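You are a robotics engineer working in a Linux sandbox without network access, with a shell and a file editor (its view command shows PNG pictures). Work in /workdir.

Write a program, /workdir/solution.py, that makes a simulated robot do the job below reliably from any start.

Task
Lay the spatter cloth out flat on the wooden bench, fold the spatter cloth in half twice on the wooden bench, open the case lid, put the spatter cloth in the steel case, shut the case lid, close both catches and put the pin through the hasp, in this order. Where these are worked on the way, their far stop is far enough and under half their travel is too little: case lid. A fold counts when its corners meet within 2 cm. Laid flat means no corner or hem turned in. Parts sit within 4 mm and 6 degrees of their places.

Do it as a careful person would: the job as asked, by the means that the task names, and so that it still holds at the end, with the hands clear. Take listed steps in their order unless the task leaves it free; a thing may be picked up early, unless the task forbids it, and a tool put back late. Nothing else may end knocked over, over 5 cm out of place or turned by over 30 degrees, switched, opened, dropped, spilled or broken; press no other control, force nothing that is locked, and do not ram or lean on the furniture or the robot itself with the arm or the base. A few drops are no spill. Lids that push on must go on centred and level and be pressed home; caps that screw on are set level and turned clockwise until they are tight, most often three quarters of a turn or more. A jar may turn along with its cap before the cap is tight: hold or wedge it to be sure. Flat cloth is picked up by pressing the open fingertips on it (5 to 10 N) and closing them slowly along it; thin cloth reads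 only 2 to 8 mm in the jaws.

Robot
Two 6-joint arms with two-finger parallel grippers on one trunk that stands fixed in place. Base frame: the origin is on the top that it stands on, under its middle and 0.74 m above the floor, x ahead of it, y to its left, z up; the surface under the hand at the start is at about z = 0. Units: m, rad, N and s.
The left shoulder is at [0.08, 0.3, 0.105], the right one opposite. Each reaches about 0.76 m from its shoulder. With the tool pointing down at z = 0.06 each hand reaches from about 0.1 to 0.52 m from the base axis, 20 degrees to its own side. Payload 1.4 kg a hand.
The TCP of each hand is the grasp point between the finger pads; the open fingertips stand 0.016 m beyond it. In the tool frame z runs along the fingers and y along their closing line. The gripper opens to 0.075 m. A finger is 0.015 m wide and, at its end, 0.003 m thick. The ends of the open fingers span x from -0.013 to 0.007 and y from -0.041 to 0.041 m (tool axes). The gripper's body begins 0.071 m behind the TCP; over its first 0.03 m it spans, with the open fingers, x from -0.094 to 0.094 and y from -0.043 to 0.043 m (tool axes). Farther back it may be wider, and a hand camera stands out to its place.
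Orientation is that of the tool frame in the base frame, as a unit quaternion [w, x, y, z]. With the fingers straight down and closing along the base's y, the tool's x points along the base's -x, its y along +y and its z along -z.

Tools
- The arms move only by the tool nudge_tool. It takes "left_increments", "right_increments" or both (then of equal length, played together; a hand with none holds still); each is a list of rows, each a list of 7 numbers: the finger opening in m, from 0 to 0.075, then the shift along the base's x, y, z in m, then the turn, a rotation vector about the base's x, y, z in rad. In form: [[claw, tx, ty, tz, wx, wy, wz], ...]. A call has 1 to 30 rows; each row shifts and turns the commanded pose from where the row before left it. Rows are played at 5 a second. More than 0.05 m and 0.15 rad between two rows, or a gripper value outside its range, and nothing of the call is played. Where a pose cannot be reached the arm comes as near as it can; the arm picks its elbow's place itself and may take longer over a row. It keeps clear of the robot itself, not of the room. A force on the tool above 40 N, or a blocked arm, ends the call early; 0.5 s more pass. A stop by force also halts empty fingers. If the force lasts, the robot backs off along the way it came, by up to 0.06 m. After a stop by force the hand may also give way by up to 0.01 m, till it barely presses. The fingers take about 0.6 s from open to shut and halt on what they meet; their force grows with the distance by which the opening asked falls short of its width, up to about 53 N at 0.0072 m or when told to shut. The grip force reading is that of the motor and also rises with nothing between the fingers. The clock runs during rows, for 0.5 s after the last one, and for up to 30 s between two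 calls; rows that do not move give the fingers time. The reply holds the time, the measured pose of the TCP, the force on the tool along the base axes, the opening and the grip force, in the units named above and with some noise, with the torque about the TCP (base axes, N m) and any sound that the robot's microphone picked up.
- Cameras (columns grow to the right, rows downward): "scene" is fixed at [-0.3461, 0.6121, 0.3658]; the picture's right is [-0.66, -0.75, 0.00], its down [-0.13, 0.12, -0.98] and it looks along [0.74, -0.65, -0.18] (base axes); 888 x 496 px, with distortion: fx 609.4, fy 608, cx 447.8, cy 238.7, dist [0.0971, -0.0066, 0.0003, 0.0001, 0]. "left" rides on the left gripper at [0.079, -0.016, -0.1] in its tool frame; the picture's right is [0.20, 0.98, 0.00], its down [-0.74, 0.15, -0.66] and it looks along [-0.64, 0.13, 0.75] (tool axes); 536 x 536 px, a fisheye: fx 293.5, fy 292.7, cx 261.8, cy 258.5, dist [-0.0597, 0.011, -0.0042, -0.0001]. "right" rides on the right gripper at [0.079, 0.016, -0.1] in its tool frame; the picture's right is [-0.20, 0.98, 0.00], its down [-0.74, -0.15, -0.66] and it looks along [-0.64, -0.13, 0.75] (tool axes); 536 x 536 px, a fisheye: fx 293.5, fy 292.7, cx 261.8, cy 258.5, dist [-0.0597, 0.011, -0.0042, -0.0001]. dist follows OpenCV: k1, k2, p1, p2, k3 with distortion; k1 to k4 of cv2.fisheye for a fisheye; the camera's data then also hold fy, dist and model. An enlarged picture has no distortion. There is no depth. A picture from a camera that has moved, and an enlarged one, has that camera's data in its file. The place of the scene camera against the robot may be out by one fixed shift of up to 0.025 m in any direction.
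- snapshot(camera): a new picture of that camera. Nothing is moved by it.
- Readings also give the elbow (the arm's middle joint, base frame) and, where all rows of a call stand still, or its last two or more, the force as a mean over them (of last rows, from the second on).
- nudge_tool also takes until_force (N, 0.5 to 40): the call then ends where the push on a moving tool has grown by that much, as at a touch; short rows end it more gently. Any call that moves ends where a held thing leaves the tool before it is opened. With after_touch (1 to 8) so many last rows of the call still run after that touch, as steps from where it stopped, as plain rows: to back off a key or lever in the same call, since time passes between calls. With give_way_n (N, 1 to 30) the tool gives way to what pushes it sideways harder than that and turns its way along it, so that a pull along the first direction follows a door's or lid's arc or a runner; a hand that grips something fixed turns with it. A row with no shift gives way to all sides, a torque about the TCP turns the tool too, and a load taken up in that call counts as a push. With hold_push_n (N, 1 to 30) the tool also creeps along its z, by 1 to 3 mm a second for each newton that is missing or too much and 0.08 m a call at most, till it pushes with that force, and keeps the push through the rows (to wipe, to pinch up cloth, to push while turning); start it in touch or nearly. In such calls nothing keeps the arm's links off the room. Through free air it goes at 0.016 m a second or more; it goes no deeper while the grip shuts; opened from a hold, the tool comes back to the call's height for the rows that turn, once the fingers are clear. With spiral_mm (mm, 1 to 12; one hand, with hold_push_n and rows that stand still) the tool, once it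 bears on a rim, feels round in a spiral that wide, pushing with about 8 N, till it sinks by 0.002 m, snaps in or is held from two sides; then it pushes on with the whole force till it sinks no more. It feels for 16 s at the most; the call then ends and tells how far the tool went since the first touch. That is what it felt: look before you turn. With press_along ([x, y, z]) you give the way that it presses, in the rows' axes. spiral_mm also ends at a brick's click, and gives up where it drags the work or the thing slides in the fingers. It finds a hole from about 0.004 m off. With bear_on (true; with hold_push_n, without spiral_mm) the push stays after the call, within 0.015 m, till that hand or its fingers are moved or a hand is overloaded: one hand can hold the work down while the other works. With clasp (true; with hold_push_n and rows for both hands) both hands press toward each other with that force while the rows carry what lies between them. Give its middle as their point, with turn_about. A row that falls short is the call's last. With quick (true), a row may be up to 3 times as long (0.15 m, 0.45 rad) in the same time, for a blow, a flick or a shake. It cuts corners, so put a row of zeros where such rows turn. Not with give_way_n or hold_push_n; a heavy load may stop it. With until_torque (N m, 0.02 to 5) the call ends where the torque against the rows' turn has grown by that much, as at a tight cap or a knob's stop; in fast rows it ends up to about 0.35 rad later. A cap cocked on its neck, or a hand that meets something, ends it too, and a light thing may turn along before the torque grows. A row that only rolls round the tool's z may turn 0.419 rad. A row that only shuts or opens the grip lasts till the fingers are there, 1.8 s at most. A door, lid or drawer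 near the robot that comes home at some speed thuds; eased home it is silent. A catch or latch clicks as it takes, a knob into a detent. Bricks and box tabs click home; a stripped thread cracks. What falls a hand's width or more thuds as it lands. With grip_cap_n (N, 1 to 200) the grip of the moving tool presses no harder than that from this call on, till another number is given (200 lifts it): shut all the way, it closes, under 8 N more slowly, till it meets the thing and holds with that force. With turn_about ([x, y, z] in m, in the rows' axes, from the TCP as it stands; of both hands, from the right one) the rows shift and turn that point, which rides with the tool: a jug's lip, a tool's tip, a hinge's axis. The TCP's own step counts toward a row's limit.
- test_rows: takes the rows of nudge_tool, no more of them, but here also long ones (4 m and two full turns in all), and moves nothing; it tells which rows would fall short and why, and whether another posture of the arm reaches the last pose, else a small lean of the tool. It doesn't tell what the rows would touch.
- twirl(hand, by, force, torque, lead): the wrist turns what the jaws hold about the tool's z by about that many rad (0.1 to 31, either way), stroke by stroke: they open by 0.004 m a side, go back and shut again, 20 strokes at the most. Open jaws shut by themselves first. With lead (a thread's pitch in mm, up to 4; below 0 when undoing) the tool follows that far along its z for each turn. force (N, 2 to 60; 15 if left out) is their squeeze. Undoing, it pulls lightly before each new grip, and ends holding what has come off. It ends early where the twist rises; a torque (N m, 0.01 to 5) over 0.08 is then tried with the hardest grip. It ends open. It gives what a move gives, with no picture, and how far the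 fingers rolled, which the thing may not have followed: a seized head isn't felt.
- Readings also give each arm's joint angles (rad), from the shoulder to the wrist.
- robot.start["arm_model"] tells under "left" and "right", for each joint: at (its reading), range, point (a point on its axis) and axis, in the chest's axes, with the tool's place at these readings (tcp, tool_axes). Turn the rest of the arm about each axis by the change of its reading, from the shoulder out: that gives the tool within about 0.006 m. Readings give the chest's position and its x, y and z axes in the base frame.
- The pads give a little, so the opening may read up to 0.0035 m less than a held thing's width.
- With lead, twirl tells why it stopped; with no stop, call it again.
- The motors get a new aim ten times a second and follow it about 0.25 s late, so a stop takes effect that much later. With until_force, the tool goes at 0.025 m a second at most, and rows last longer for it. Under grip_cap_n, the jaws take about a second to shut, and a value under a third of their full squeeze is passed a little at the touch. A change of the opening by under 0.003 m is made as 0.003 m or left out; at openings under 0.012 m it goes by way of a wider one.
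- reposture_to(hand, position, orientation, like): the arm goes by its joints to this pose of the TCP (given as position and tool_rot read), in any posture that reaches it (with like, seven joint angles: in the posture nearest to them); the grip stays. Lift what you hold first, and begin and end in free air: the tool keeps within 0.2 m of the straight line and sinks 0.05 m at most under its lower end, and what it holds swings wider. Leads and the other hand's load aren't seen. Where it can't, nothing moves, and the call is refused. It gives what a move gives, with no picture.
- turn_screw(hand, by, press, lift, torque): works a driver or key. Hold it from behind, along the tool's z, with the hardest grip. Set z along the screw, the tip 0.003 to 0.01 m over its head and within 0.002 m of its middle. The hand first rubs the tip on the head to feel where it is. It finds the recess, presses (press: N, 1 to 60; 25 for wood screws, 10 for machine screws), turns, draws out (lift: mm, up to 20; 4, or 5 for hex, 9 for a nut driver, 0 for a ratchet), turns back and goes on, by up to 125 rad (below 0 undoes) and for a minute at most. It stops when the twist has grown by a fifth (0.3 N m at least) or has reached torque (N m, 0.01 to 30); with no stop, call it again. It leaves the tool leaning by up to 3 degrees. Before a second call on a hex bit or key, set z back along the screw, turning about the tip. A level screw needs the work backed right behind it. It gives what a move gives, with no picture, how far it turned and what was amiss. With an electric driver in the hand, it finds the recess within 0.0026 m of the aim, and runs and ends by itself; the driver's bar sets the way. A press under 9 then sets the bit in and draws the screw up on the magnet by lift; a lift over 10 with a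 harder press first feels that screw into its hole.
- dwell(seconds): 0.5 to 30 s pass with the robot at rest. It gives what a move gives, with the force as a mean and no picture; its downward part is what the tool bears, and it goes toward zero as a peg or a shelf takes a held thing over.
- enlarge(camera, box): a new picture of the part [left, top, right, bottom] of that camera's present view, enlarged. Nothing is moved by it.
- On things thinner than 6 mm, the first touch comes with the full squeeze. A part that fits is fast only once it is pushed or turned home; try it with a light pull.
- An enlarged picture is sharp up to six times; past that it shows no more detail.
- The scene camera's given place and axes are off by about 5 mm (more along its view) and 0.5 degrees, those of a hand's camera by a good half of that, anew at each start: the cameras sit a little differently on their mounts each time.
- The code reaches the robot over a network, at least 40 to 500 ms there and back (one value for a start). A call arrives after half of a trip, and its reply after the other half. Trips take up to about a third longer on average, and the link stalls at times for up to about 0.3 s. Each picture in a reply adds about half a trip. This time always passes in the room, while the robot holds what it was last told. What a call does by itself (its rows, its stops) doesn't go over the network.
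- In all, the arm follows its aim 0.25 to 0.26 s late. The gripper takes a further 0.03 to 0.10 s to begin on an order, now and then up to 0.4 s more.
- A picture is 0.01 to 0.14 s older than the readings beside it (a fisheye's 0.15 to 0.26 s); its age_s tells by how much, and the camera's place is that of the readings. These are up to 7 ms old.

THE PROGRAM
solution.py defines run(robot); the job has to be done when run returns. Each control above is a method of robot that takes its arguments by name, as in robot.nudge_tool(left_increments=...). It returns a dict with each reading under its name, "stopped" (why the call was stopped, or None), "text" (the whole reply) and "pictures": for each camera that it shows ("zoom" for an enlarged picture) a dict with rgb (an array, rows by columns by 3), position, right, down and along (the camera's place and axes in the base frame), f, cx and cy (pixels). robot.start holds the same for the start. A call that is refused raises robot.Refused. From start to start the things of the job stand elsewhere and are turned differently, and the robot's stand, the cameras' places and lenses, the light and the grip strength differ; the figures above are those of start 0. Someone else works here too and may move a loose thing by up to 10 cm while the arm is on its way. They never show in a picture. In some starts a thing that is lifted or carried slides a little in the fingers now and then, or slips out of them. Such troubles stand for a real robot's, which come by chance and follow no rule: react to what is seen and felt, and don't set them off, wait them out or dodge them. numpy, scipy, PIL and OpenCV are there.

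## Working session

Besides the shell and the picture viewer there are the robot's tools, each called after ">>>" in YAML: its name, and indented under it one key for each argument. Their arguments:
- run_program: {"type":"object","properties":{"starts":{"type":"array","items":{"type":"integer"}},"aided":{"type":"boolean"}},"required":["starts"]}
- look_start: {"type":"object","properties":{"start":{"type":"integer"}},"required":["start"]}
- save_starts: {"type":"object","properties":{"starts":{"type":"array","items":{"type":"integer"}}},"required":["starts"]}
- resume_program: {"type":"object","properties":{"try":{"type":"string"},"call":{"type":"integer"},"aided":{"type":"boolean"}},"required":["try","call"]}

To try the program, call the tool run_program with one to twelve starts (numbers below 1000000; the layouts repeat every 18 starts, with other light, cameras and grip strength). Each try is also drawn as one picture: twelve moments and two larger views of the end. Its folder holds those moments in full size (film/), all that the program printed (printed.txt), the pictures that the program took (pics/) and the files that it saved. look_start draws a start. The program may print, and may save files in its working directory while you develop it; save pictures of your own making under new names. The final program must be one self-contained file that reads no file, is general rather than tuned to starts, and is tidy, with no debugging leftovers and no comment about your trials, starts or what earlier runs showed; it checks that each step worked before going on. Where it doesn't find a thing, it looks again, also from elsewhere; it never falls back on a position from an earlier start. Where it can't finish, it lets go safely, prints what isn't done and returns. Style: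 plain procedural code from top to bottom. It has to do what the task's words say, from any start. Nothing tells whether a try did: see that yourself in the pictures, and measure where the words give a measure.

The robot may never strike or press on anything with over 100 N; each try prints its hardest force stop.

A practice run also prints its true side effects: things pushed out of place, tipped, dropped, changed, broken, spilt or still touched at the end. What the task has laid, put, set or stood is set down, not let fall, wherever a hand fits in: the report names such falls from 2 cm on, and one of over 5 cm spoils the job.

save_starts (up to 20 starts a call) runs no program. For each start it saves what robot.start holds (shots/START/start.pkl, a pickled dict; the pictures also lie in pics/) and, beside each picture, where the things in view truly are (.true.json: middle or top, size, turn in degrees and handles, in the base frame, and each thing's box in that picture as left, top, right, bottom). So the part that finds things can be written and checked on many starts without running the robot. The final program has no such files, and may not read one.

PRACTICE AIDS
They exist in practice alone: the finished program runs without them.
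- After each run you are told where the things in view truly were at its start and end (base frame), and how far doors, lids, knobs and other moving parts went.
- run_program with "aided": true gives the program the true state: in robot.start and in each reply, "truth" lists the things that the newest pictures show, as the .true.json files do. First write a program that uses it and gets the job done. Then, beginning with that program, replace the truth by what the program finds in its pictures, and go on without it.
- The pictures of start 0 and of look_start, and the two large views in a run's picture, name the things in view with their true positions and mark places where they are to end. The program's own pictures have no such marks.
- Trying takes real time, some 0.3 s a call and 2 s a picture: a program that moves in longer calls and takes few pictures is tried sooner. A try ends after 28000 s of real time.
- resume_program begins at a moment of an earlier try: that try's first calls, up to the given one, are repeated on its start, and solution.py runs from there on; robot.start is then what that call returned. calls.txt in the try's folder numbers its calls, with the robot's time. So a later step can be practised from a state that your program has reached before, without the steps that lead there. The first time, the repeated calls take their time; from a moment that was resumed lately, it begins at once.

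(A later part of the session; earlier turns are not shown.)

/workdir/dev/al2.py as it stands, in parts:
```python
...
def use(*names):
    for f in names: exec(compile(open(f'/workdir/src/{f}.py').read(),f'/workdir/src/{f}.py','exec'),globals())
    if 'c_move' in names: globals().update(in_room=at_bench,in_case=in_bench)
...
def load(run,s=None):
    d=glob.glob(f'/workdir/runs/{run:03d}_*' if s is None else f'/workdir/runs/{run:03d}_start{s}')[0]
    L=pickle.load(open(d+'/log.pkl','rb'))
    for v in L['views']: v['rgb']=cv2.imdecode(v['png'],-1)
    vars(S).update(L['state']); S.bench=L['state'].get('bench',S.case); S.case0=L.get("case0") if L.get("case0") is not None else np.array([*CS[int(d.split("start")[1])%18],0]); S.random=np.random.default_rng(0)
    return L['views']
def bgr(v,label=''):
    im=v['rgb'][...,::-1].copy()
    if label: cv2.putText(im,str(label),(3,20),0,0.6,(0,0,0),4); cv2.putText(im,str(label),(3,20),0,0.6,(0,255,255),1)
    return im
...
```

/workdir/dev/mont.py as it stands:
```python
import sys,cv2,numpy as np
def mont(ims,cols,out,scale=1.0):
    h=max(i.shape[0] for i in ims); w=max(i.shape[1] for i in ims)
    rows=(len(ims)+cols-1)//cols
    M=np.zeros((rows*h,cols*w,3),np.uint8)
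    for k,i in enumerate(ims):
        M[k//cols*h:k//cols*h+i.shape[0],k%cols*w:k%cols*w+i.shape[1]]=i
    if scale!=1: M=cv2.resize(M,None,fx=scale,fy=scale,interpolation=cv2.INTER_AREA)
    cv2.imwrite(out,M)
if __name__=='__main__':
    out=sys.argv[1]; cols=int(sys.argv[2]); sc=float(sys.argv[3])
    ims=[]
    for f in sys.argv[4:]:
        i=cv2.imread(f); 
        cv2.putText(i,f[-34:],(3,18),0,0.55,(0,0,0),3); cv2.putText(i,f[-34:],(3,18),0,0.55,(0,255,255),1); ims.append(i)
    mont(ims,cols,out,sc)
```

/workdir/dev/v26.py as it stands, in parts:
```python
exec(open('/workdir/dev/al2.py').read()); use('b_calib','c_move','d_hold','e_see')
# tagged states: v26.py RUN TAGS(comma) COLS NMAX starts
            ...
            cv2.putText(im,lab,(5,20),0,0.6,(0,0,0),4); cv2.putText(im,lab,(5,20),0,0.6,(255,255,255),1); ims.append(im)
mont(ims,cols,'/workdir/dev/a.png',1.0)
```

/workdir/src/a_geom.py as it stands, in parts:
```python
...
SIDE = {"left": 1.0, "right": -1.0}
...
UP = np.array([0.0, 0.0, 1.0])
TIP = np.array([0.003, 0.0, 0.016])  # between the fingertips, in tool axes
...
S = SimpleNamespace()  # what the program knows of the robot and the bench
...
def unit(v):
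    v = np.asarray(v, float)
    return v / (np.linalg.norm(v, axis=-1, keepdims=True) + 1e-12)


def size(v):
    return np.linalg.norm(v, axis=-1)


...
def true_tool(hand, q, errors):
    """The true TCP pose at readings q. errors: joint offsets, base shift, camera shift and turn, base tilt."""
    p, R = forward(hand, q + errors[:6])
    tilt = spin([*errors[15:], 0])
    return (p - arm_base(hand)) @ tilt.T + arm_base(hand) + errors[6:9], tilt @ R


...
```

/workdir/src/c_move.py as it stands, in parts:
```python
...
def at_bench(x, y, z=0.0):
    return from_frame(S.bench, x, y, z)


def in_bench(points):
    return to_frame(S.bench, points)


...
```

```bash
cd /workdir; cat > /tmp/k3.py <<'EOF'
import re,sys,numpy as np
run=sys.argv[1]
for s in sys.argv[2:]:
    on=False; print('==',s,end=' '); ids=None
    for l in open(f'/workdir/runs/{run}_start{s}/log.txt'):
        if 'KIND' in l: print(l.split('KIND')[1].strip(),end=' '); on=True
        if '] closed' in l: print('cl',l.split()[-1],end='; ')
        m=re.search(r'STATE (\w+) \S+ (\S+) (\[\[.*\]\])',l)
        if m and m[1]=='fold1': 
            c=np.array(eval(m[3]))*1000; L=np.argsort(-c[:,1]); l_,r_=L[:2],L[2:]; l_=l_[np.argsort(c[l_,2])]; r_=r_[np.argsort(c[r_,2])]; ids=[r_[1],r_[0],l_[0],l_[1]]
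            Tr,Br,Bl,Tl=c[ids]; print('strip',(Tl-Bl)[:2].round(),(Tr-Br)[:2].round(),end=' ')
        elif m and on:
            c=(np.array(eval(m[3]))*1000)[ids]; Tr,Br,Bl,Tl=c
            if np.linalg.norm(Bl-Br)>100 and m[1] in('gathered','over','closed','tent') or m[1].startswith('pull') and m[1]!='pulled': print(f'{m[1][:6]} {303-np.linalg.norm((Bl-Br)[:2]):.0f}/{303-np.linalg.norm((Tl-Tr)[:2]):.0f}',end='; ')
            elif m[1] not in ('before','near','pinned','rubbing','pulled'):
                print(f'\n  {m[1]:8s} {np.linalg.norm(c[:,None]-c,axis=2).max():3.0f} ',' '.join('%d,%d,z%d'%(*(p[:2]-c.mean(0)[:2]).round(),p[2]) for p in c),end='')
    print()
EOF
python3 /tmp/k3.py 044 6 10 108 4 116 115 7 110 0 109 111 112 | cut -c1-220
```

```text
== 6 strip [ 5. -4.] [ 3. -9.] 0.045 0.55 gather 11/5; pull15 19/15; pull30 31/27; pull45 39/34; over 39/34; closed 47/46; cl 0.0035; tent 111/115; 
  hang      27  7,-14,z28 -3,-8,z20 3,11,z20 -6,10,z27
  draped    24  10,-11,z1 -2,2,z1 2,5,z3 -8,4,z6
  low       23  10,-10,z1 -2,4,z1 1,6,z3 -10,0,z7
  comb      24  11,-10,z1 -2,4,z1 2,4,z3 -10,2,z6
  fold2     24  11,-10,z1 -2,3,z1 1,4,z3 -9,2,z6
  ironed    24  9,-11,z1 -2,3,z1 2,5,z3 -9,4,z6
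  funnelled  24  9,-11,z1 -2,3,z1 2,5,z3 -9,4,z6
  funnelled  26  14,-4,z2 -3,2,z1 -1,2,z3 -11,2,z7
  after     22  9,-12,z1 -4,5,z1 0,4,z2 -6,4,z5
== 10 strip [ 1. -1.] [ 5. -6.] 0.06 0.47 gather 17/13; pull15 30/27; pull30 44/40; pull45 50/47; pull60 58/55; over 57/55; closed 79/75; cl 0.0036; tent 149/145; 
  hang      34  2,-19,z44 -5,-6,z46 1,10,z42 3,15,z48
  draped    15  5,-8,z1 -4,-2,z2 0,4,z3 -1,6,z6
  low       14  7,-5,z1 -3,0,z2 -1,3,z4 -2,3,z8
  comb      13  6,-6,z1 -3,0,z2 -1,2,z3 -2,2,z7
  fold2     12  6,-6,z1 -3,0,z2 -1,4,z3 -1,2,z7
  funnelled  12  6,-6,z1 -3,0,z2 -1,4,z3 -1,2,z7
  funnelled  13  8,-2,z1 -5,0,z2 -3,0,z3 0,2,z11
  after     12  6,-6,z1 -3,2,z1 -2,3,z2 0,2,z6
  ironed    12  5,-6,z1 -3,2,z1 -2,3,z3 0,2,z6
== 108 strip [0. 0.] [-1. -3.] 0.045 0.47 gather 15/12; pull15 27/24; pull30 38/34; pull45 42/40; over 42/40; closed 71/70; cl 0.0038; tent 141/138; 
  hang      26  4,-14,z46 -4,-10,z41 0,10,z41 0,12,z45
  draped    19  4,-11,z1 -2,0,z1 0,5,z2 -2,6,z5
  low       16  6,-9,z1 -2,1,z1 0,3,z3 -4,4,z5
  comb      14  5,-8,z1 -2,1,z1 0,3,z3 -2,4,z5
  fold2     14  5,-8,z1 -2,1,z1 0,3,z3 -2,3,z5
  round     14  5,-8,z1 -2,1,z1 -1,3,z3 -2,3,z5
  regrip    11  4,-5,z1 0,5,z1 0,2,z4 -3,-3,z6cl 0.0038; 
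  hang     104  7,-44,z20 4,-28,z15 11,20,z34 -23,52,z45
  draped   122  33,-4,z1 28,7,z1 27,-1,z6 -89,-1,z10
  again    123  34,-3,z1 28,9,z1 28,-1,z4 -90,-4,z11
  funnelled 110  29,-8,z0 25,4,z1 24,-5,z2 -79,9,z11
  funnelled 109  28,-9,z0 25,3,z1 24,-6,z2 -78,13,z10
  after    118  29,-5,z1 30,10,z1 28,-4,z4 -87,-1,z13
  ironed   116  27,-4,z1 29,9,z4 28,-5,z4 -85,-1,z20
== 4 strip [4. 2.] [5. 0.] 0.03 0.55 gather 13/12; pull15 25/26; pull30 41/42; over 41/42; closed 46/75; cl 0.0034; tent 103/135; 
  hang      46  -3,-24,z43 -3,-10,z24 0,14,z18 6,18,z42
  draped    61  12,-35,z1 -4,11,z1 -8,22,z3 0,1,z4
  comb      57  12,-32,z1 -5,12,z1 -9,22,z3 3,-2,z4
  side      54  16,-28,z1 -8,12,z1 -10,19,z3 4,-2,z3
  fold2     54  16,-28,z1 -8,12,z1 -12,19,z3 4,-2,z4
  ironed    54  12,-30,z1 -7,13,z1 -9,20,z3 5,-4,z4
  funnelled  54  12,-30,z1 -7,13,z1 -9,20,z3 5,-4,z4
  funnelled  47  17,-21,z1 -12,7,z1 -17,12,z1 12,3,z21
  after     72  15,-15,z1 -4,20,z1 -5,25,z16 -5,-29,z54
== 116 strip [ 4. -2.] [ 3. -8.] 0.06 0.55 gather 22/17; pull15 33/28; pull30 47/42; pull45 55/49; pull60 59/54; over 58/54; closed 83/78; cl 0.0038; tent 148/143; 
  hang      25  6,-11,z39 -6,-6,z40 -5,2,z35 5,14,z41
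  draped    16  6,-7,z1 -4,-3,z2 -2,4,z3 0,6,z9
  comb      14  6,-5,z1 -4,-2,z2 -2,4,z3 0,4,z10
  side      14  6,-4,z1 -4,-2,z2 -2,4,z3 -1,4,z10
  fold2     14  6,-4,z1 -4,-2,z2 -2,4,z3 0,4,z11
  round     14  6,-4,z1 -4,-2,z2 -2,4,z3 0,4,z11
  regrip    13  7,-4,z1 -3,-2,z2 -2,4,z3 -1,0,z10cl 0.0042; 
  hang      55  7,-28,z23 -2,-8,z27 2,12,z25 -8,24,z26
  draped    16  6,-2,z1 -3,-1,z2 3,2,z2 -6,2,z10
  again     16  6,-2,z1 -3,-1,z2 3,2,z2 -6,2,z10
  ironed    16  6,-3,z1 -4,-1,z2 4,1,z2 -6,2,z11
  funnelled  16  6,-3,z1 -4,-1,z2 4,1,z2 -6,2,z11
  funnelled  17  6,-4,z1 -2,0,z2 3,1,z2 -7,4,z8
  after     16  5,-5,z1 -2,0,z2 2,1,z2 -4,3,z11
== 115 strip [ 1. -2.] [ 7. -3.] 0.045 0.47 gather 17/17; pull15 26/26; pull30 39/39; pull45 41/41; over 41/41; closed 40/41; cl 0.003; tent 105/105; 
  hang      32  -4,-16,z30 -9,-9,z24 6,12,z25 6,14,z31
  draped    18  1,-12,z1 -8,4,z1 3,6,z1 3,3,z5
  comb      17  2,-10,z1 -8,5,z1 4,5,z1 2,1,z6
== 7 strip [ 2. -3.] [ 2. -4.] 0.06 0.55 gather 12/13; pull15 25/25; pull30 35/35; pull45 41/42; pull60 45/45; over 45/45; closed 83/86; cl 0.0043; tent 151/152; 
  hang      42  5,-20,z58 -5,-17,z51 1,14,z53 0,22,z61
  draped    13  2,-8,z1 -4,2,z1 2,5,z3 0,2,z7
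  side      11  3,-7,z1 -4,1,z1 2,4,z3 0,2,z7
== 110 strip [6. 2.] [ 6. -4.] 0.045 0.55 gather 21/15; pull15 35/29; pull30 46/40; pull45 55/51; over 55/51; closed 80/76; cl 0.0044; tent 155/149; 
  hang      29  8,-8,z44 -6,-8,z44 -6,-2,z41 4,18,z46
  draped    16  8,-7,z1 -6,0,z1 -2,2,z2 0,4,z9
  side      15  7,-5,z1 -7,1,z1 -1,2,z2 1,3,z8
  low       15  6,-4,z1 -8,2,z1 0,1,z1 2,2,z8
  fold2     14  6,-4,z1 -7,2,z1 -1,1,z1 2,2,z8
  round     14  6,-4,z1 -7,2,z1 -1,1,z1 2,2,z8
  regrip    16  6,-5,z1 -8,2,z1 0,0,z1 2,2,z9cl 0.0198; 
  hang      26  9,-9,z22 -4,-9,z26 0,4,z25 -4,13,z24
  draped    12  6,-1,z1 -5,0,z2 0,0,z2 -2,1,z10
  again     12  6,-1,z1 -5,0,z2 0,0,z2 -2,1,z10
  ironed    12  6,-2,z1 -6,1,z2 0,0,z2 -2,1,z10
  funnelled  12  6,-2,z1 -6,1,z2 0,0,z2 -2,1,z10
  funnelled  14  8,-1,z1 -6,0,z2 -2,0,z3 0,1,z13
  after     13  6,-2,z1 -6,2,z2 -1,0,z2 0,1,z9
== 0 strip [-2. -2.] [ 1. -4.] 0.03 0.55 gather 4/1; pull15 8/4; pull30 10/8; over 5/2; 
== 109 
== 111 
== 112 
```

```bash
cd /workdir; cat dev/v26.py | head -30; cat > dev/v31.py <<'EOF'
# raw views of tagged states: RUN TAGS starts
import sys
exec(open('/workdir/dev/al2.py').read()); use('b_calib','c_move','d_hold','e_see')
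run,tags=int(sys.argv[1]),sys.argv[2].split(','); rows=[]
for s in sys.argv[3:]:
    V=load(run,int(s)); row=[]
    for t in tags:
        off=0
        if '+' in t: t,off=t.split('+')[0],int(t.split('+')[1])
        k=[i for i,v in enumerate(V) if v.get('tag')==t]
        im=cv2.resize(bgr(V[k[0]+off],f'{s} {t}+{off}')[40:500,38:498],(330,330)) if k else np.zeros((330,330,3),np.uint8)
        cv2.putText(im,f'{s} {t}+{off}',(4,16),0,.55,(255,255,255),2); row.append(im)
    rows.append(np.hstack(row))
cv2.imwrite('/workdir/dev/a.png',np.vstack(rows))
EOF
python3 dev/v31.py 44 draped,fold2+1,near,round,regrip 108 116 110
```

```text
exec(open('/workdir/dev/al2.py').read()); use('b_calib','c_move','d_hold','e_see')
# tagged states: v26.py RUN TAGS(comma) COLS NMAX starts
run=int(sys.argv[1]); tags=sys.argv[2].split(','); cols=int(sys.argv[3]); nmax=int(sys.argv[4]); ims=[]; W=int(1900/cols)
ss=sys.argv[5:] or [d.split('start')[1] for d in sorted(glob.glob(f'/workdir/runs/{run:03d}_*'))]
for s in map(int,ss):
    V=load(run,s); n={t:0 for t in tags}
    for i,v in enumerate(V):
        if v.get('tag') in tags and n[v['tag']]<nmax:
            n[v['tag']]+=1
            both=[u for u in V[max(i-2,0):i+1] if u.get('hand')=='right' and u['where'][-1]=='look_over' and u['where'][-2]==v['where'][-2]]
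            C=at_bench(*(np.array(v['truth']['spatter cloth']['own_corners'])-S.case0).T); m=at_bench(*(np.array(v['truth']['spatter cloth']['centre'])*[1,1,0]-S.case0))
            u=max(both,key=lambda u:sample(u,unhidden(u),square(m,.25,9)[None]).sum()-30*size(u['eye'][:2]-m[:2]))
            h=float(os.environ.get('H',.18)); z=float(os.environ.get('Z',.004)); l=in_bench(m); g=np.linspace(h,-h,W); P=at_bench(l[0]+g[:,None],l[1]+g,z)
            im=sample(u,u['rgb'],P)[...,::-1].astype(np.uint8).copy()
            for k,c in enumerate(C):
                c2=in_bench(u['eye']+(c-u['eye'])*(z-u['eye'][2])/(c[2]-u['eye'][2])); p=(int((h-(c2[1]-l[1]))/2/h*W),int((h-(c2[0]-l[0]))/2/h*W))
                cv2.circle(im,p,2,(255,0,0),-1); cv2.putText(im,f'{k}:{c[2]*1000:.0f}',p,0,0.45,(255,0,0),1)
            lab=f"s{s} v{i} {v['tag']} top{v['truth']['spatter cloth']['top_z']}"
            cv2.putText(im,lab,(5,20),0,0.6,(0,0,0),4); cv2.putText(im,lab,(5,20),0,0.6,(255,255,255),1); ims.append(im)
mont(ims,cols,'/workdir/dev/a.png',1.0)
```

View /workdir/dev/a.png

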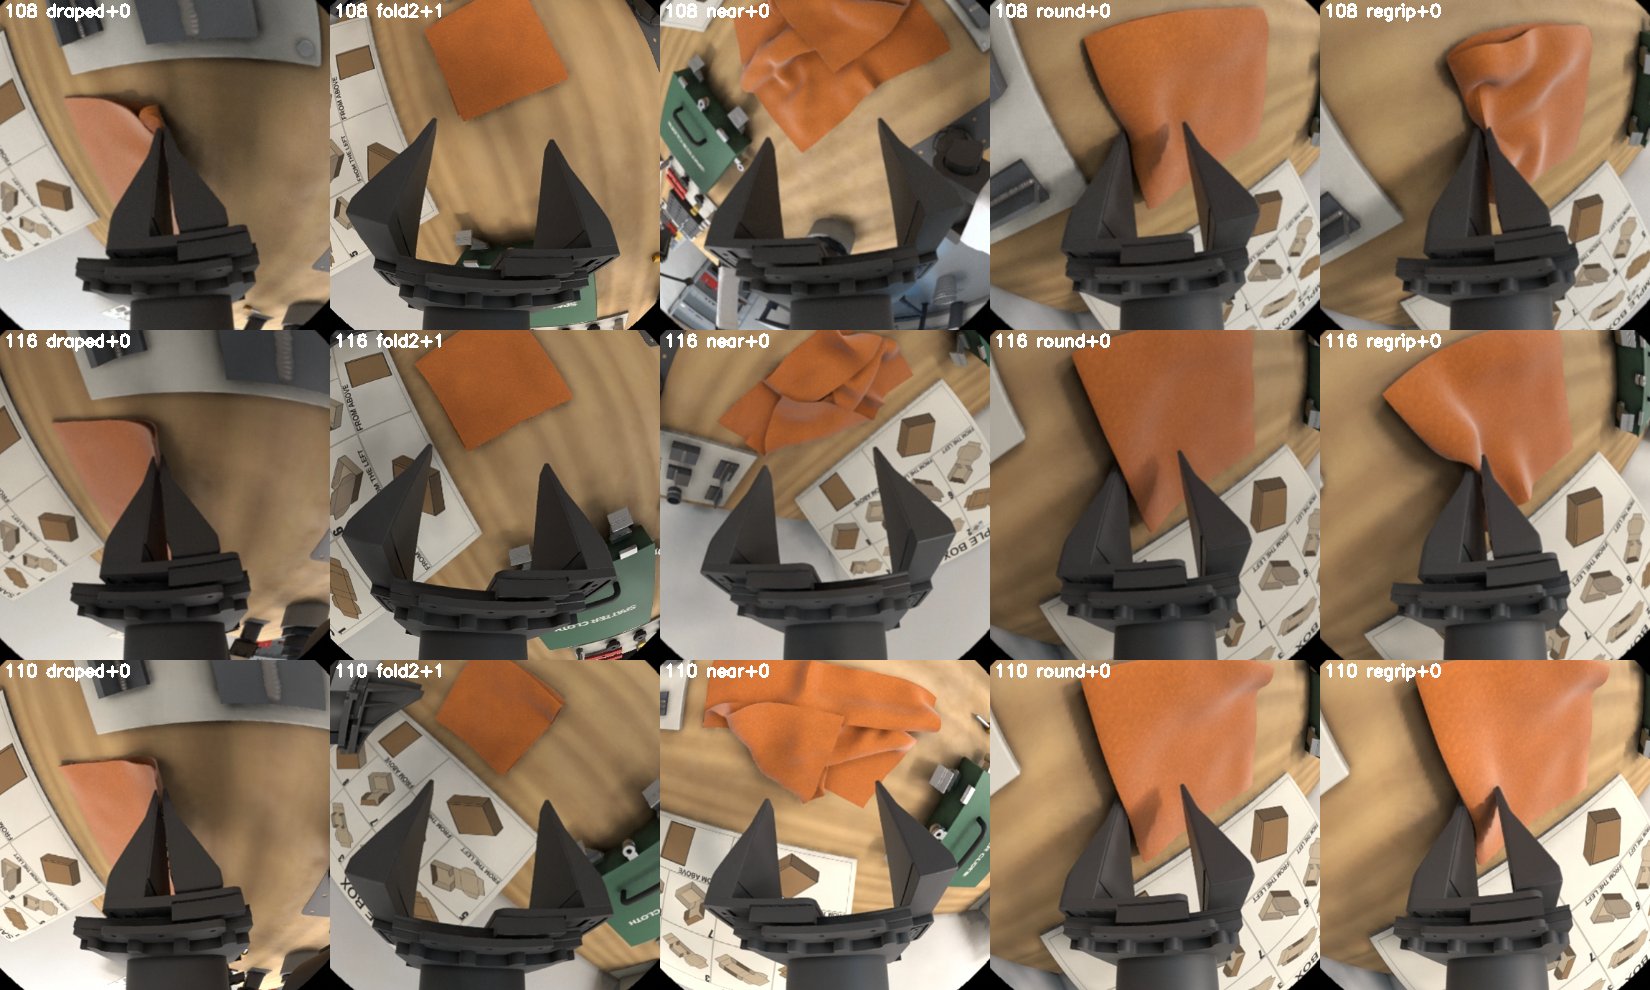

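```bash
cd /workdir; cat > /tmp/tl.py <<'EOF'
import re,sys
for s in sys.argv[2:]:
    out=[]
    for l in open(f'/workdir/runs/{sys.argv[1]}_start{s}/log.txt'):
        t=re.search(r't=(\d+)',l); t=t[1] if t else ''; b=l.split('] ',1)[-1].split()
        if not b: continue
        if b[0]=='STATE' and b[1] in('flat','fold1','fold2','stowed','packet','unfold'):
            p=eval(l[l.rfind('['):]); out.append(f'{b[1]}@{t}:'+(b[2] if b[1] in('flat','unfold') else str(sorted(p)[1] if b[1]=='fold1' else max(p))))
        elif b[0] in('LAY','SWAP'): out.append(b[0]+b[1][0]+b[2][0])
        elif b[0]=='turn': out.append('turn')
        elif b[0] in('MISS1','MISS2'): out.append('M('+','.join(x[:1] if x in('left','right') else x.split('.')[0] for x in b[1:4 if b[0]=='MISS1' else 3])+')')
        elif b[0] in('FAILED','DONE','Traceback'): out.append(b[0]+'@'+t)
        elif b[0] in ('gather','closed','regrip'): out.append(b[0]+':'+b[1][:6])
    print(s,' '.join(out))
EOF
python3 /tmp/tl.py 044 6 0 10 108 4 116 115 109 7 110 111 112; grep -A14 "ridge2" runs/044_start0/log.txt | cut -c1-190 | grep -v view | head -20; grep -n "40 N\|stopped\|force" runs/044_start110/log.txt | cut -c1-260 | head -3
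```

```text
6 flat@20:0.29 turn LAYTT flat@189:1 M(l,1,192) M(r,13,185) flat@255:0.61 LAYTT flat@333:1 M(l,7,193) M(r,8,192) fold1@410:10.0 closed:0.0035 fold2@501:24.0 DONE@539
0 flat@28:0.3 turn LAYTF flat@218:0.99 M(l,11,179) M(r,-4,198) flat@283:0.59 LAYTT flat@367:1 M(l,6,195) M(r,-16,174) flat@428:0.55 LAYTT flat@502:1 M(l,4,203) M(r,0,201) fold1@585:5.0 Traceback@
10 flat@23:0.27 turn LAYTT flat@196:0.99 M(l,1,198) M(r,0,197) fold1@274:8.0 closed:0.0036 fold2@362:12.0 DONE@404
108 flat@26:0.3 turn LAYTT flat@218:0.99 M(l,0,201) M(r,3,201) fold1@296:3.0 closed:0.0038 fold2@383:14.0 closed:0.0038 DONE@452
4 flat@23:0.29 turn turn turn LAYTT flat@250:0.98 M(l,6,193) M(r,-21,197) flat@319:0.6 LAYTT flat@390:0.99 M(l,5,206) M(r,-0,188) fold1@470:5.0 closed:0.0034 fold2@562:54.0 DONE@601
116 flat@23:0.3 turn LAYTT flat@264:0.99 M(l,3,196) M(r,3,194) fold1@339:9.0 closed:0.0038 fold2@420:14.0 closed:0.0042 DONE@491
115 flat@19:0.28 turn turn LAYTT flat@210:0.99 M(l,2,196) M(r,-21,193) flat@260:0.57 LAYTT flat@324:1 M(l,0,172) M(r,1,188) flat@396:0.55 LAYTT flat@459:1 M(l,2,203) M(r,4,190) fold1@547:8.0 closed:0.003 Traceback@
109 flat@27:0.29 turn LAYTT flat@213:0.99 flat@274:0.93 LAYTT flat@411:0.97 M(l,-13,225) M(r,0,194) flat@478:0.61 LAYTT flat@568:0.98 M(l,5,180) M(r,8,177) Traceback@
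7 flat@30:0.28 turn LAYTT flat@205:1 M(l,-10,235) M(r,-18,186) flat@266:0.63 LAYTT flat@337:0.99 M(l,-33,211) M(r,-3,188) flat@404:0.6 LAYTT flat@479:1 M(l,6,181) M(r,0,190) fold1@552:5.0 closed:0.0043 Traceback@
110 flat@62:0.28 turn LAYTT flat@230:0.97 SWAPFF flat@308:0.98 M(l,1,196) M(r,2,197) fold1@380:7.0 closed:0.0044 fold2@450:14.0 closed:0.0198 DONE@521
111 flat@24:0.29 turn LAYTT flat@310:0.8 turn flat@342:0.69 LAYTF flat@542:0.99 M(l,1,169) M(r,3,186) flat@605:0.55 Traceback@
112 flat@28:0.29 turn LAYTF flat@301:0.76 SWAPTF Traceback@
[308 t=585 w=1467] ridge2 0.002287 [0.0,-0.0,-1.0] 0.1536
[309 t=591 w=1472]     ridge/hover/travel r 20 tip [-0.1302,-0.3247,0.063] F [-0.5,-0.9,0.9] M [0.01,0.04,-0.01] w 0.068 0 
[310 t=591 w=1474] hems right [155.5,156.5] true [-156.0,-154.0,148.0,152.0] 0.068
[311 t=593 w=1476]     ridge/pinch/bear_down r 3 tip [-0.1281,-0.3255,0.0111] F [0.8,0.8,1.2] M [0.02,0.05,-0.03] w 0.068 0.1 
[312 t=594 w=1477]     ridge/pinch/bear_down/settle r 1 tip [-0.1282,-0.3253,0.0099] F [0.0,0.9,1.0] M [0.0,0.01,-0.03] w 0.068 0 
[313 t=595 w=1480]     ridge/pinch/bear_down/shift r 2 tip [-0.127,-0.3254,0.0012] F [0.0,0.0,6.4] M [-0.08,-0.06,-0.06] w 0.068 0.2 
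[314 t=597 w=1485]     ridge/pinch/bear_down r 5 tip [-0.127,-0.3254,0.0012] F [-0.4,0.3,7.2] M [-0.13,-0.06,0.01] w 0.068 0.1 
[316 t=607 w=1520]     ridge/pinch r 18 tip [-0.1278,-0.3254,0.0008] F [0.2,1.0,7.7] M [0.01,-0.08,0.0] w 0.0027 11.5 
[317 t=608 w=1524]     ridge/pinch/ease/shift r 1 tip [-0.1309,-0.3272,0.0163] F [0.8,0.6,-0.2] M [0.01,-0.03,-0.03] w 0.0026 11 
[318 t=608 w=1526] pinched right 0.0026
[319 t=608 w=1528] STATE gathered 0.47 0.037 [[-0.008,-0.177,0.001],[-0.009,-0.179,0.003],[-0.012,-0.481,0.006],[-0.011,-0.476,0.005]] pairs mm [3.0,5.0,299.0,302.0,304.0,297.0]
369:[248 t=396 w=959]     ridge/pinch r 18 tip [-0.091,-0.333,0.0026] F [0.1,-0.3,0.8] M [-0.02,0.02,0.01] w 0.0191 0.3 stopped in row 12 (right hand): the held thing left the tool; the commanded pose is now the measured one stopped in row 12 (right hand): the
451:[302 t=465 w=1251]     _run_code r 12 tip [0.0185,-0.4393,0.0091] F [0.1,-0.8,1.9] M [-0.03,0.01,-0.01] w 0.0198 0 stopped in row 5 (right hand): the force on the tool passed its limit at 40 N (the readings are from after the stop); the commanded pose is n
456:[304 t=468 w=1267]     carry r 14 tip [0.0174,-0.4359,0.1544] F [1.5,-1.9,-0.2] M [0.1,-0.02,0.02] w 0.0041 59.5  stops so far: 1, the hardest at 40 N
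```

```bash
cd /workdir; cat > dev/f1.py <<'EOF'
import sys,re
exec(open('/workdir/dev/al2.py').read()); use('b_calib','c_move','d_hold','e_see')
for run in map(int,sys.argv[1:]):
  for d in sorted(glob.glob(f'/workdir/runs/{run:03d}_*')):
    s=int(d.split('start')[1]); V=load(run,s); L=open(d+'/log.txt').read().split('\n')
    seen=[re.search(r'hems (\w+) \[(.*?)\]',l).groups() for l in L if '] hems' in l]; H=[i for i,v in enumerate(V) if v['where'][-1]=='hems_about']
    seen={i:np.array([float(x) for x in a[1].split(',')]) for i,a in zip(H,seen)}
    wid={int(re.search(r'view (\d+)',L[k-1])[1]):float(l.split()[-1]) for k,l in enumerate(L) if '] pinched' in l}
    for i in H:
        if V[i]['where'][-3]=='raise_middle' and V[i]['hand']=='left' and i+7<len(V) and V[i+6]['where'][-2]=='halves_match':
            out=f'{run}/{s:<3d}'
            for k,h in enumerate(SIDE):
                def rel(v):
                    p,R=true_tool(h,v['q'],v['errors']); t=p+R@TIP; C=at_bench(*(np.array(v['truth']['spatter cloth']['own_corners'])-S.case0).T)
                    C=C[np.argsort(-SIDE[h]*in_bench(C)[:,1])[:2]]; C=C[np.argsort(C[:,0])]; w=unit((C[1]-C[0])*[1,1,0]); n=SIDE[h]*np.cross(w,UP)
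                    return 1000*((t-C[0])@w),1000*((C[1]-t)@w),1000*((t-C[0])@n),1000*t[2],np.degrees(np.arcsin(R[:,1]@n)),np.degrees(np.arcsin(R[2,1]*np.sign(R[:,1]@w))),R[:,2]@n,R[:,0]@n
                hv,pr,pi,te=(rel(V[i+2*j+k]) for j in range(4)); sv=seen[i+k]
                bias=(sv[0]-sv[1])/2-(hv[0]-hv[1])/2
                out+=f' | {h[0]} off {(pr[0]-pr[1])/2:4.1f} cam {(pr[0]-pr[1])/2+bias:4.1f} len {pr[0]+pr[1]:.0f} in {pr[2]:2.0f} z {pr[3]:4.1f} yaw {pr[4]:3.0f} tl {pr[5]:2.0f} ln {pr[6]:4.1f} x{pr[7]:2.0f} w {1000*wid[i+4+k]:.1f} miss {te[1]-te[0]:3.0f} sum {te[0]+te[1]:.0f}'
            print(out)
EOF
python3 dev/f1.py 43 44
```

```text
43/0   | l off -1.6 cam -0.1 len 304 in 19 z -0.6 yaw  -1 tl -0 ln  0.2 x-1 w 2.2 miss  10 sum 180 | r off -6.2 cam  0.4 len 303 in 17 z  2.1 yaw  -0 tl  1 ln -0.0 x-1 w 2.2 miss  17 sum 190
43/0   | l off -3.2 cam  1.6 len 307 in 22 z -0.6 yaw  -2 tl  0 ln  0.1 x-1 w 2.6 miss   9 sum 209 | r off -4.8 cam  5.5 len 291 in  8 z  1.9 yaw  -5 tl  0 ln -0.0 x-1 w 2.1 miss  16 sum 191
43/10  | l off  0.2 cam  2.2 len 298 in 22 z  2.0 yaw  -1 tl  0 ln  0.3 x-1 w 2.1 miss -21 sum 184 | r off -2.7 cam  2.4 len 296 in 11 z  0.8 yaw  -2 tl  1 ln -0.1 x-1 w 2.4 miss  11 sum 194
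43/10  | l off -4.3 cam -4.9 len 301 in 18 z  1.8 yaw  -1 tl -0 ln  0.3 x-1 w 2.5 miss   5 sum 201 | r off -3.7 cam  3.7 len 287 in 12 z  0.7 yaw  -5 tl  1 ln -0.1 x-1 w 1.8 miss   2 sum 185
43/108 | l off -0.1 cam  1.8 len 305 in 25 z  1.8 yaw  -0 tl -0 ln  0.2 x-1 w 2.3 miss   5 sum 208 | r off  3.8 cam  2.1 len 301 in  9 z  3.4 yaw  -1 tl  1 ln -0.0 x-1 w 2.3 miss  -3 sum 192
43/109 | l off -10.8 cam  1.4 len 274 in 19 z  0.9 yaw   4 tl  0 ln  0.1 x-1 w 2.0 miss  -0 sum 205 | r off -1.8 cam  0.9 len 303 in 17 z  2.2 yaw  -1 tl  1 ln  0.0 x-1 w 2.3 miss   2 sum 195
43/115 | l off -3.3 cam  0.4 len 304 in 21 z -0.8 yaw  -6 tl  0 ln  0.4 x-1 w 2.3 miss   2 sum 211 | r off -3.2 cam  1.7 len 297 in 14 z -0.3 yaw  -3 tl  1 ln -0.1 x-1 w 2.3 miss   9 sum 191
43/116 | l off -1.1 cam  1.1 len 295 in 21 z  1.5 yaw   1 tl  0 ln  0.1 x-1 w 2.1 miss  12 sum 181 | r off -1.3 cam -0.8 len 302 in 16 z  1.1 yaw  -0 tl  0 ln  0.0 x-1 w 2.3 miss   4 sum 192
43/120 | l off -4.8 cam  1.0 len 296 in 24 z  3.5 yaw  -1 tl  0 ln  0.3 x-1 w 2.2 miss   4 sum 175 | r off -3.0 cam  2.1 len 298 in 18 z -2.3 yaw  -3 tl  0 ln -0.1 x-1 w 2.2 miss  12 sum 193
43/120 | l off  2.7 cam  2.9 len 303 in 23 z  3.1 yaw  -1 tl  0 ln  0.3 x-1 w 2.2 miss   2 sum 193 | r off -0.0 cam  2.1 len 302 in 13 z -2.2 yaw  -2 tl  1 ln -0.0 x-1 w 2.2 miss  -2 sum 181
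43/121 | l off  3.4 cam  2.2 len 304 in 23 z  2.7 yaw  -1 tl  1 ln  0.2 x-1 w 2.2 miss  -4 sum 195 | r off -4.3 cam -1.1 len 298 in  8 z  2.2 yaw  -7 tl  1 ln -0.1 x-1 w 2.2 miss   8 sum 199
43/16  | l off -1.1 cam  1.2 len 297 in 19 z  1.2 yaw   3 tl  0 ln  0.1 x-1 w 2.7 miss  -7 sum 175 | r off 12.4 cam  0.3 len 265 in 11 z  3.0 yaw   3 tl  1 ln  0.0 x-1 w 2.5 miss   4 sum 190
43/16  | l off -1.6 cam -1.4 len 297 in 24 z  1.4 yaw   3 tl -0 ln  0.0 x-1 w 2.5 miss  -5 sum 175 | r off 13.1 cam  1.0 len 273 in 10 z  2.9 yaw   3 tl  0 ln  0.1 x-1 w 2.7 miss   2 sum 197
43/4   | l off -1.0 cam  1.9 len 306 in 25 z  1.0 yaw  -0 tl  1 ln  0.2 x-1 w 2.3 miss   6 sum 195 | r off -3.4 cam  2.5 len 298 in 14 z  0.5 yaw  -1 tl  1 ln -0.1 x-1 w 2.5 miss  11 sum 188
43/6   | l off -2.4 cam  0.6 len 305 in 21 z  2.5 yaw  -1 tl  0 ln  0.2 x-1 w 2.3 miss   5 sum 205 | r off -5.3 cam  1.8 len 302 in 20 z -1.1 yaw  -1 tl  0 ln -0.0 x-1 w 1.7 miss  18 sum 189
43/7   | l off  1.1 cam  0.4 len 300 in 22 z  0.2 yaw  -6 tl -0 ln  0.3 x-1 w 2.0 miss -13 sum 174 | r off -0.0 cam -0.3 len 297 in 15 z  1.2 yaw  -1 tl  1 ln -0.1 x-1 w 2.3 miss  -1 sum 180
43/7   | l off -2.7 cam -0.9 len 302 in 24 z  0.2 yaw -11 tl  0 ln  0.3 x-1 w 2.3 miss   9 sum 198 | r off -1.1 cam  0.2 len 298 in 17 z  1.5 yaw  -2 tl  1 ln -0.1 x-1 w 2.3 miss   5 sum 184
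44/0   | l off -1.8 cam  1.0 len 306 in 21 z  0.4 yaw  -1 tl -0 ln  0.2 x-1 w 2.2 miss  18 sum 180 | r off -4.4 cam  2.5 len 299 in 17 z  2.3 yaw  -2 tl  1 ln -0.0 x-1 w 2.1 miss  11 sum 195
44/0   | l off  0.1 cam  5.0 len 305 in 22 z -0.3 yaw  -2 tl  1 ln  0.2 x-1 w 2.6 miss   7 sum 198 | r off -7.7 cam  1.1 len 296 in 15 z  2.4 yaw  -3 tl  1 ln -0.1 x-1 w 2.7 miss  -2 sum 169
44/0   | l off  1.7 cam  5.0 len 305 in 21 z -0.2 yaw  -2 tl  0 ln  0.2 x-1 w 1.9 miss   5 sum 205 | r off -9.1 cam -1.8 len 297 in 15 z  2.1 yaw  -3 tl  0 ln -0.1 x-1 w 2.2 miss  13 sum 197
44/10  | l off -2.2 cam  0.8 len 303 in 23 z  1.5 yaw  -1 tl  0 ln  0.3 x-1 w 2.5 miss  -1 sum 198 | r off -2.0 cam  2.2 len 295 in 14 z  1.2 yaw  -2 tl  0 ln -0.1 x-1 w 2.5 miss   8 sum 193
44/108 | l off  2.4 cam  2.8 len 302 in 21 z  2.4 yaw   0 tl  0 ln  0.2 x-1 w 2.0 miss  -3 sum 201 | r off  2.9 cam  3.6 len 299 in 11 z  3.2 yaw   0 tl  0 ln -0.0 x-1 w 2.0 miss   3 sum 195
44/109 | l off  2.0 cam  3.2 len 292 in 18 z  0.3 yaw  -1 tl  0 ln  0.2 x-1 w 1.7 miss -14 sum 225 | r off -3.1 cam  2.6 len 292 in 11 z  2.7 yaw  -3 tl  0 ln -0.0 x-1 w 2.3 miss   9 sum 183
44/109 | l off -0.0 cam -1.4 len 306 in 23 z  0.7 yaw  -1 tl -0 ln  0.1 x-1 w 2.3 miss   6 sum 180 | r off -6.4 cam  1.1 len 284 in  8 z  3.0 yaw  -4 tl  1 ln -0.0 x-1 w 2.6 miss  10 sum 174
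44/110 | l off -3.5 cam  2.6 len 285 in 18 z -1.1 yaw   3 tl  0 ln  0.2 x-1 w 2.1 miss   6 sum 195 | r off  0.6 cam  1.0 len 304 in 17 z  2.6 yaw  -0 tl  1 ln -0.1 x-1 w 2.5 miss   2 sum 193
44/111 | l off  6.7 cam  1.1 len 292 in 18 z  4.7 yaw   1 tl  1 ln  0.3 x-1 w 2.4 miss  -8 sum 161 | r off  5.8 cam  3.0 len 304 in 15 z -0.1 yaw   2 tl  0 ln -0.0 x-1 w 2.4 miss  -5 sum 187
44/115 | l off -2.7 cam  1.6 len 306 in 22 z -0.1 yaw  -6 tl -0 ln  0.3 x-1 w 2.3 miss   9 sum 200 | r off -1.4 cam  0.9 len 302 in 18 z -0.7 yaw  -2 tl  1 ln -0.1 x-1 w 2.3 miss  -8 sum 188
44/115 | l off -2.2 cam  2.3 len 307 in 24 z  0.3 yaw  -6 tl  0 ln  0.3 x-1 w 2.5 miss   1 sum 174 | r off -6.1 cam -1.7 len 292 in 17 z -0.9 yaw  -3 tl  0 ln -0.1 x-1 w 2.3 miss   9 sum 184
44/115 | l off -1.7 cam  1.4 len 306 in 19 z -0.3 yaw  -6 tl -0 ln  0.3 x-1 w 2.3 miss   6 sum 205 | r off -7.5 cam -1.5 len 294 in 18 z -0.8 yaw  -2 tl -0 ln -0.0 x-1 w 2.3 miss  12 sum 186
44/116 | l off -3.8 cam  1.8 len 296 in 19 z  1.9 yaw  -1 tl  0 ln  0.0 x-1 w 2.5 miss  12 sum 190 | r off -2.0 cam  0.6 len 302 in 17 z  1.6 yaw  -1 tl  1 ln  0.1 x-1 w 2.3 miss   6 sum 191
44/4   | l off -2.3 cam  1.6 len 303 in 26 z  0.8 yaw  -2 tl  1 ln  0.3 x-1 w 2.3 miss   3 sum 190 | r off -4.5 cam  1.1 len 288 in 13 z  0.1 yaw  -3 tl  0 ln -0.1 x-1 w 2.1 miss -28 sum 183
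44/4   | l off -0.2 cam  2.6 len 305 in 24 z  0.2 yaw  -0 tl  0 ln  0.3 x-1 w 2.1 miss   5 sum 207 | r off -0.2 cam  1.0 len 301 in 13 z  0.3 yaw  -1 tl  1 ln -0.0 x-1 w 2.3 miss   5 sum 184
44/6   | l off -2.1 cam  1.6 len 303 in 21 z  2.1 yaw  -1 tl  0 ln  0.2 x-1 w 2.6 miss   5 sum 191 | r off -5.6 cam  0.8 len 302 in 19 z -0.6 yaw  -0 tl  1 ln -0.0 x-1 w 2.6 miss  26 sum 183
44/6   | l off -3.8 cam  1.5 len 296 in 21 z  2.1 yaw  -1 tl  0 ln  0.2 x-1 w 2.6 miss  12 sum 190 | r off -6.0 cam  3.7 len 298 in 18 z -0.7 yaw  -2 tl  1 ln -0.1 x-1 w 2.3 miss  21 sum 187
44/7   | l off  1.8 cam  4.0 len 300 in 19 z  0.5 yaw -10 tl -0 ln  0.3 x-1 w 1.6 miss -10 sum 235 | r off  0.9 cam  1.4 len 302 in 15 z  1.1 yaw  -0 tl  0 ln -0.0 x-1 w 2.0 miss -15 sum 180
44/7   | l off  1.1 cam -0.5 len 295 in 20 z  0.3 yaw  -6 tl  0 ln  0.4 x-1 w 2.0 miss -30 sum 211 | r off -3.7 cam -2.3 len 301 in 15 z  1.1 yaw  -2 tl  0 ln -0.1 x-1 w 2.3 miss  -0 sum 185
44/7   | l off -6.0 cam -4.2 len 304 in 21 z  0.7 yaw  -5 tl -0 ln  0.3 x-1 w 2.3 miss   5 sum 182 | r off -3.7 cam -3.5 len 301 in 14 z  1.3 yaw  -1 tl  0 ln -0.1 x-1 w 2.3 miss   3 sum 188
```

```bash
cd /workdir; cat > dev/f2.py <<'EOF'
import sys,re
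exec(open('/workdir/dev/al2.py').read()); use('b_calib','c_move','d_hold','e_see')
ims=[]
for run in map(int,sys.argv[1:]):
  for d in sorted(glob.glob(f'/workdir/runs/{run:03d}_*')):
    s=int(d.split('start')[1]); V=load(run,s); L=open(d+'/log.txt').read().split('\n')
    wid={int(re.search(r'view (\d+)',L[k-1])[1]):float(l.split()[-1]) for k,l in enumerate(L) if '] pinched' in l}
    for i,v in enumerate(V):
        if v['where'][-1]=='hems_about' and v['where'][-3] in('ridge','raise_strip_middle') and i+2<len(V):
            cs=lambda v:at_bench(*(np.array(v['truth']['spatter cloth']['own_corners'])-S.case0).T)
            u=V[i+1]; p,R=true_tool('right',u['q'],u['errors']); t=p+R@TIP; C=cs(u); o=np.argsort(-in_bench(C)[:,1]); a,b=C[o[:2]].mean(0),C[o[2:]].mean(0); w=unit((a-b)*[1,1,0]); n=np.cross(w,UP)
            C2=cs(V[i+2]); g=303-1000*size(C2[o[:2]].mean(0)-C2[o[2:]].mean(0))
            print(run,s,f'from O {1000*(a-t)@n:.0f} off {1000*((a+b)/2-t)@w:.0f} z {1000*t[2]:.1f} cam {R[:,0]@n:.0f} ln {R[:,2]@n:.2f} w {1000*wid[i+2]:.1f} gather {g:.0f} dx {1000*(C2.mean(0)-C.mean(0))@n:.0f}')
            if (run,s) in((44,0),(44,10),(44,116)): ims+=[cv2.resize(bgr(V[i+j],f'{s}')[40:400,88:448],(400,400)) for j in range(3)]
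mont(ims,3,'/workdir/dev/a.png',1.0)
EOF
python3 dev/f2.py 43 44
```

```text
43 108 from O 138 off 7 z 3.3 cam -1 ln 0.00 w 2.3 gather 12 dx -20
43 109 from O 143 off 4 z 2.7 cam -1 ln -0.00 w 2.6 gather 11 dx -18
43 115 from O 140 off 3 z -0.8 cam -1 ln 0.02 w 3.2 gather 13 dx -16
43 116 from O 131 off 2 z 0.7 cam -1 ln 0.02 w 4.4 gather 16 dx -15
43 120 from O 141 off 7 z -2.3 cam -1 ln 0.00 w 2.5 gather 6 dx -19
43 121 from O 145 off 0 z 1.9 cam -1 ln -0.00 w 4.7 gather 11 dx -18
43 16 from O 128 off 2 z 2.9 cam -1 ln 0.01 w 2.5 gather 10 dx -21
43 4 from O 141 off 4 z -0.2 cam -1 ln 0.01 w 3.4 gather 19 dx -15
43 6 from O 143 off 8 z -1.3 cam -1 ln 0.01 w 3.5 gather 17 dx -15
43 7 from O 134 off 7 z 1.0 cam -1 ln -0.00 w 2.7 gather 14 dx -19
44 0 from O 145 off 2 z 1.2 cam -1 ln 0.01 w 2.6 gather 2 dx -28
44 10 from O 142 off 5 z -0.6 cam -1 ln 0.02 w 3.5 gather 15 dx -16
44 108 from O 140 off 9 z 2.8 cam -1 ln 0.00 w 3.5 gather 13 dx -16
44 110 from O 133 off 2 z 1.4 cam -1 ln -0.00 w 4.4 gather 18 dx -16
44 115 from O 138 off 5 z -0.8 cam -1 ln 0.02 w 3.5 gather 17 dx -18
44 116 from O 137 off 3 z 0.8 cam -1 ln -0.00 w 5.5 gather 19 dx -15
44 4 from O 141 off 6 z -1.1 cam -1 ln -0.00 w 3.4 gather 12 dx -19
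44 6 from O 146 off 7 z -1.7 cam -1 ln 0.01 w 1.7 gather 8 dx -20
44 7 from O 141 off 3 z 0.7 cam -1 ln 0.02 w 4.7 gather 12 dx -17
```

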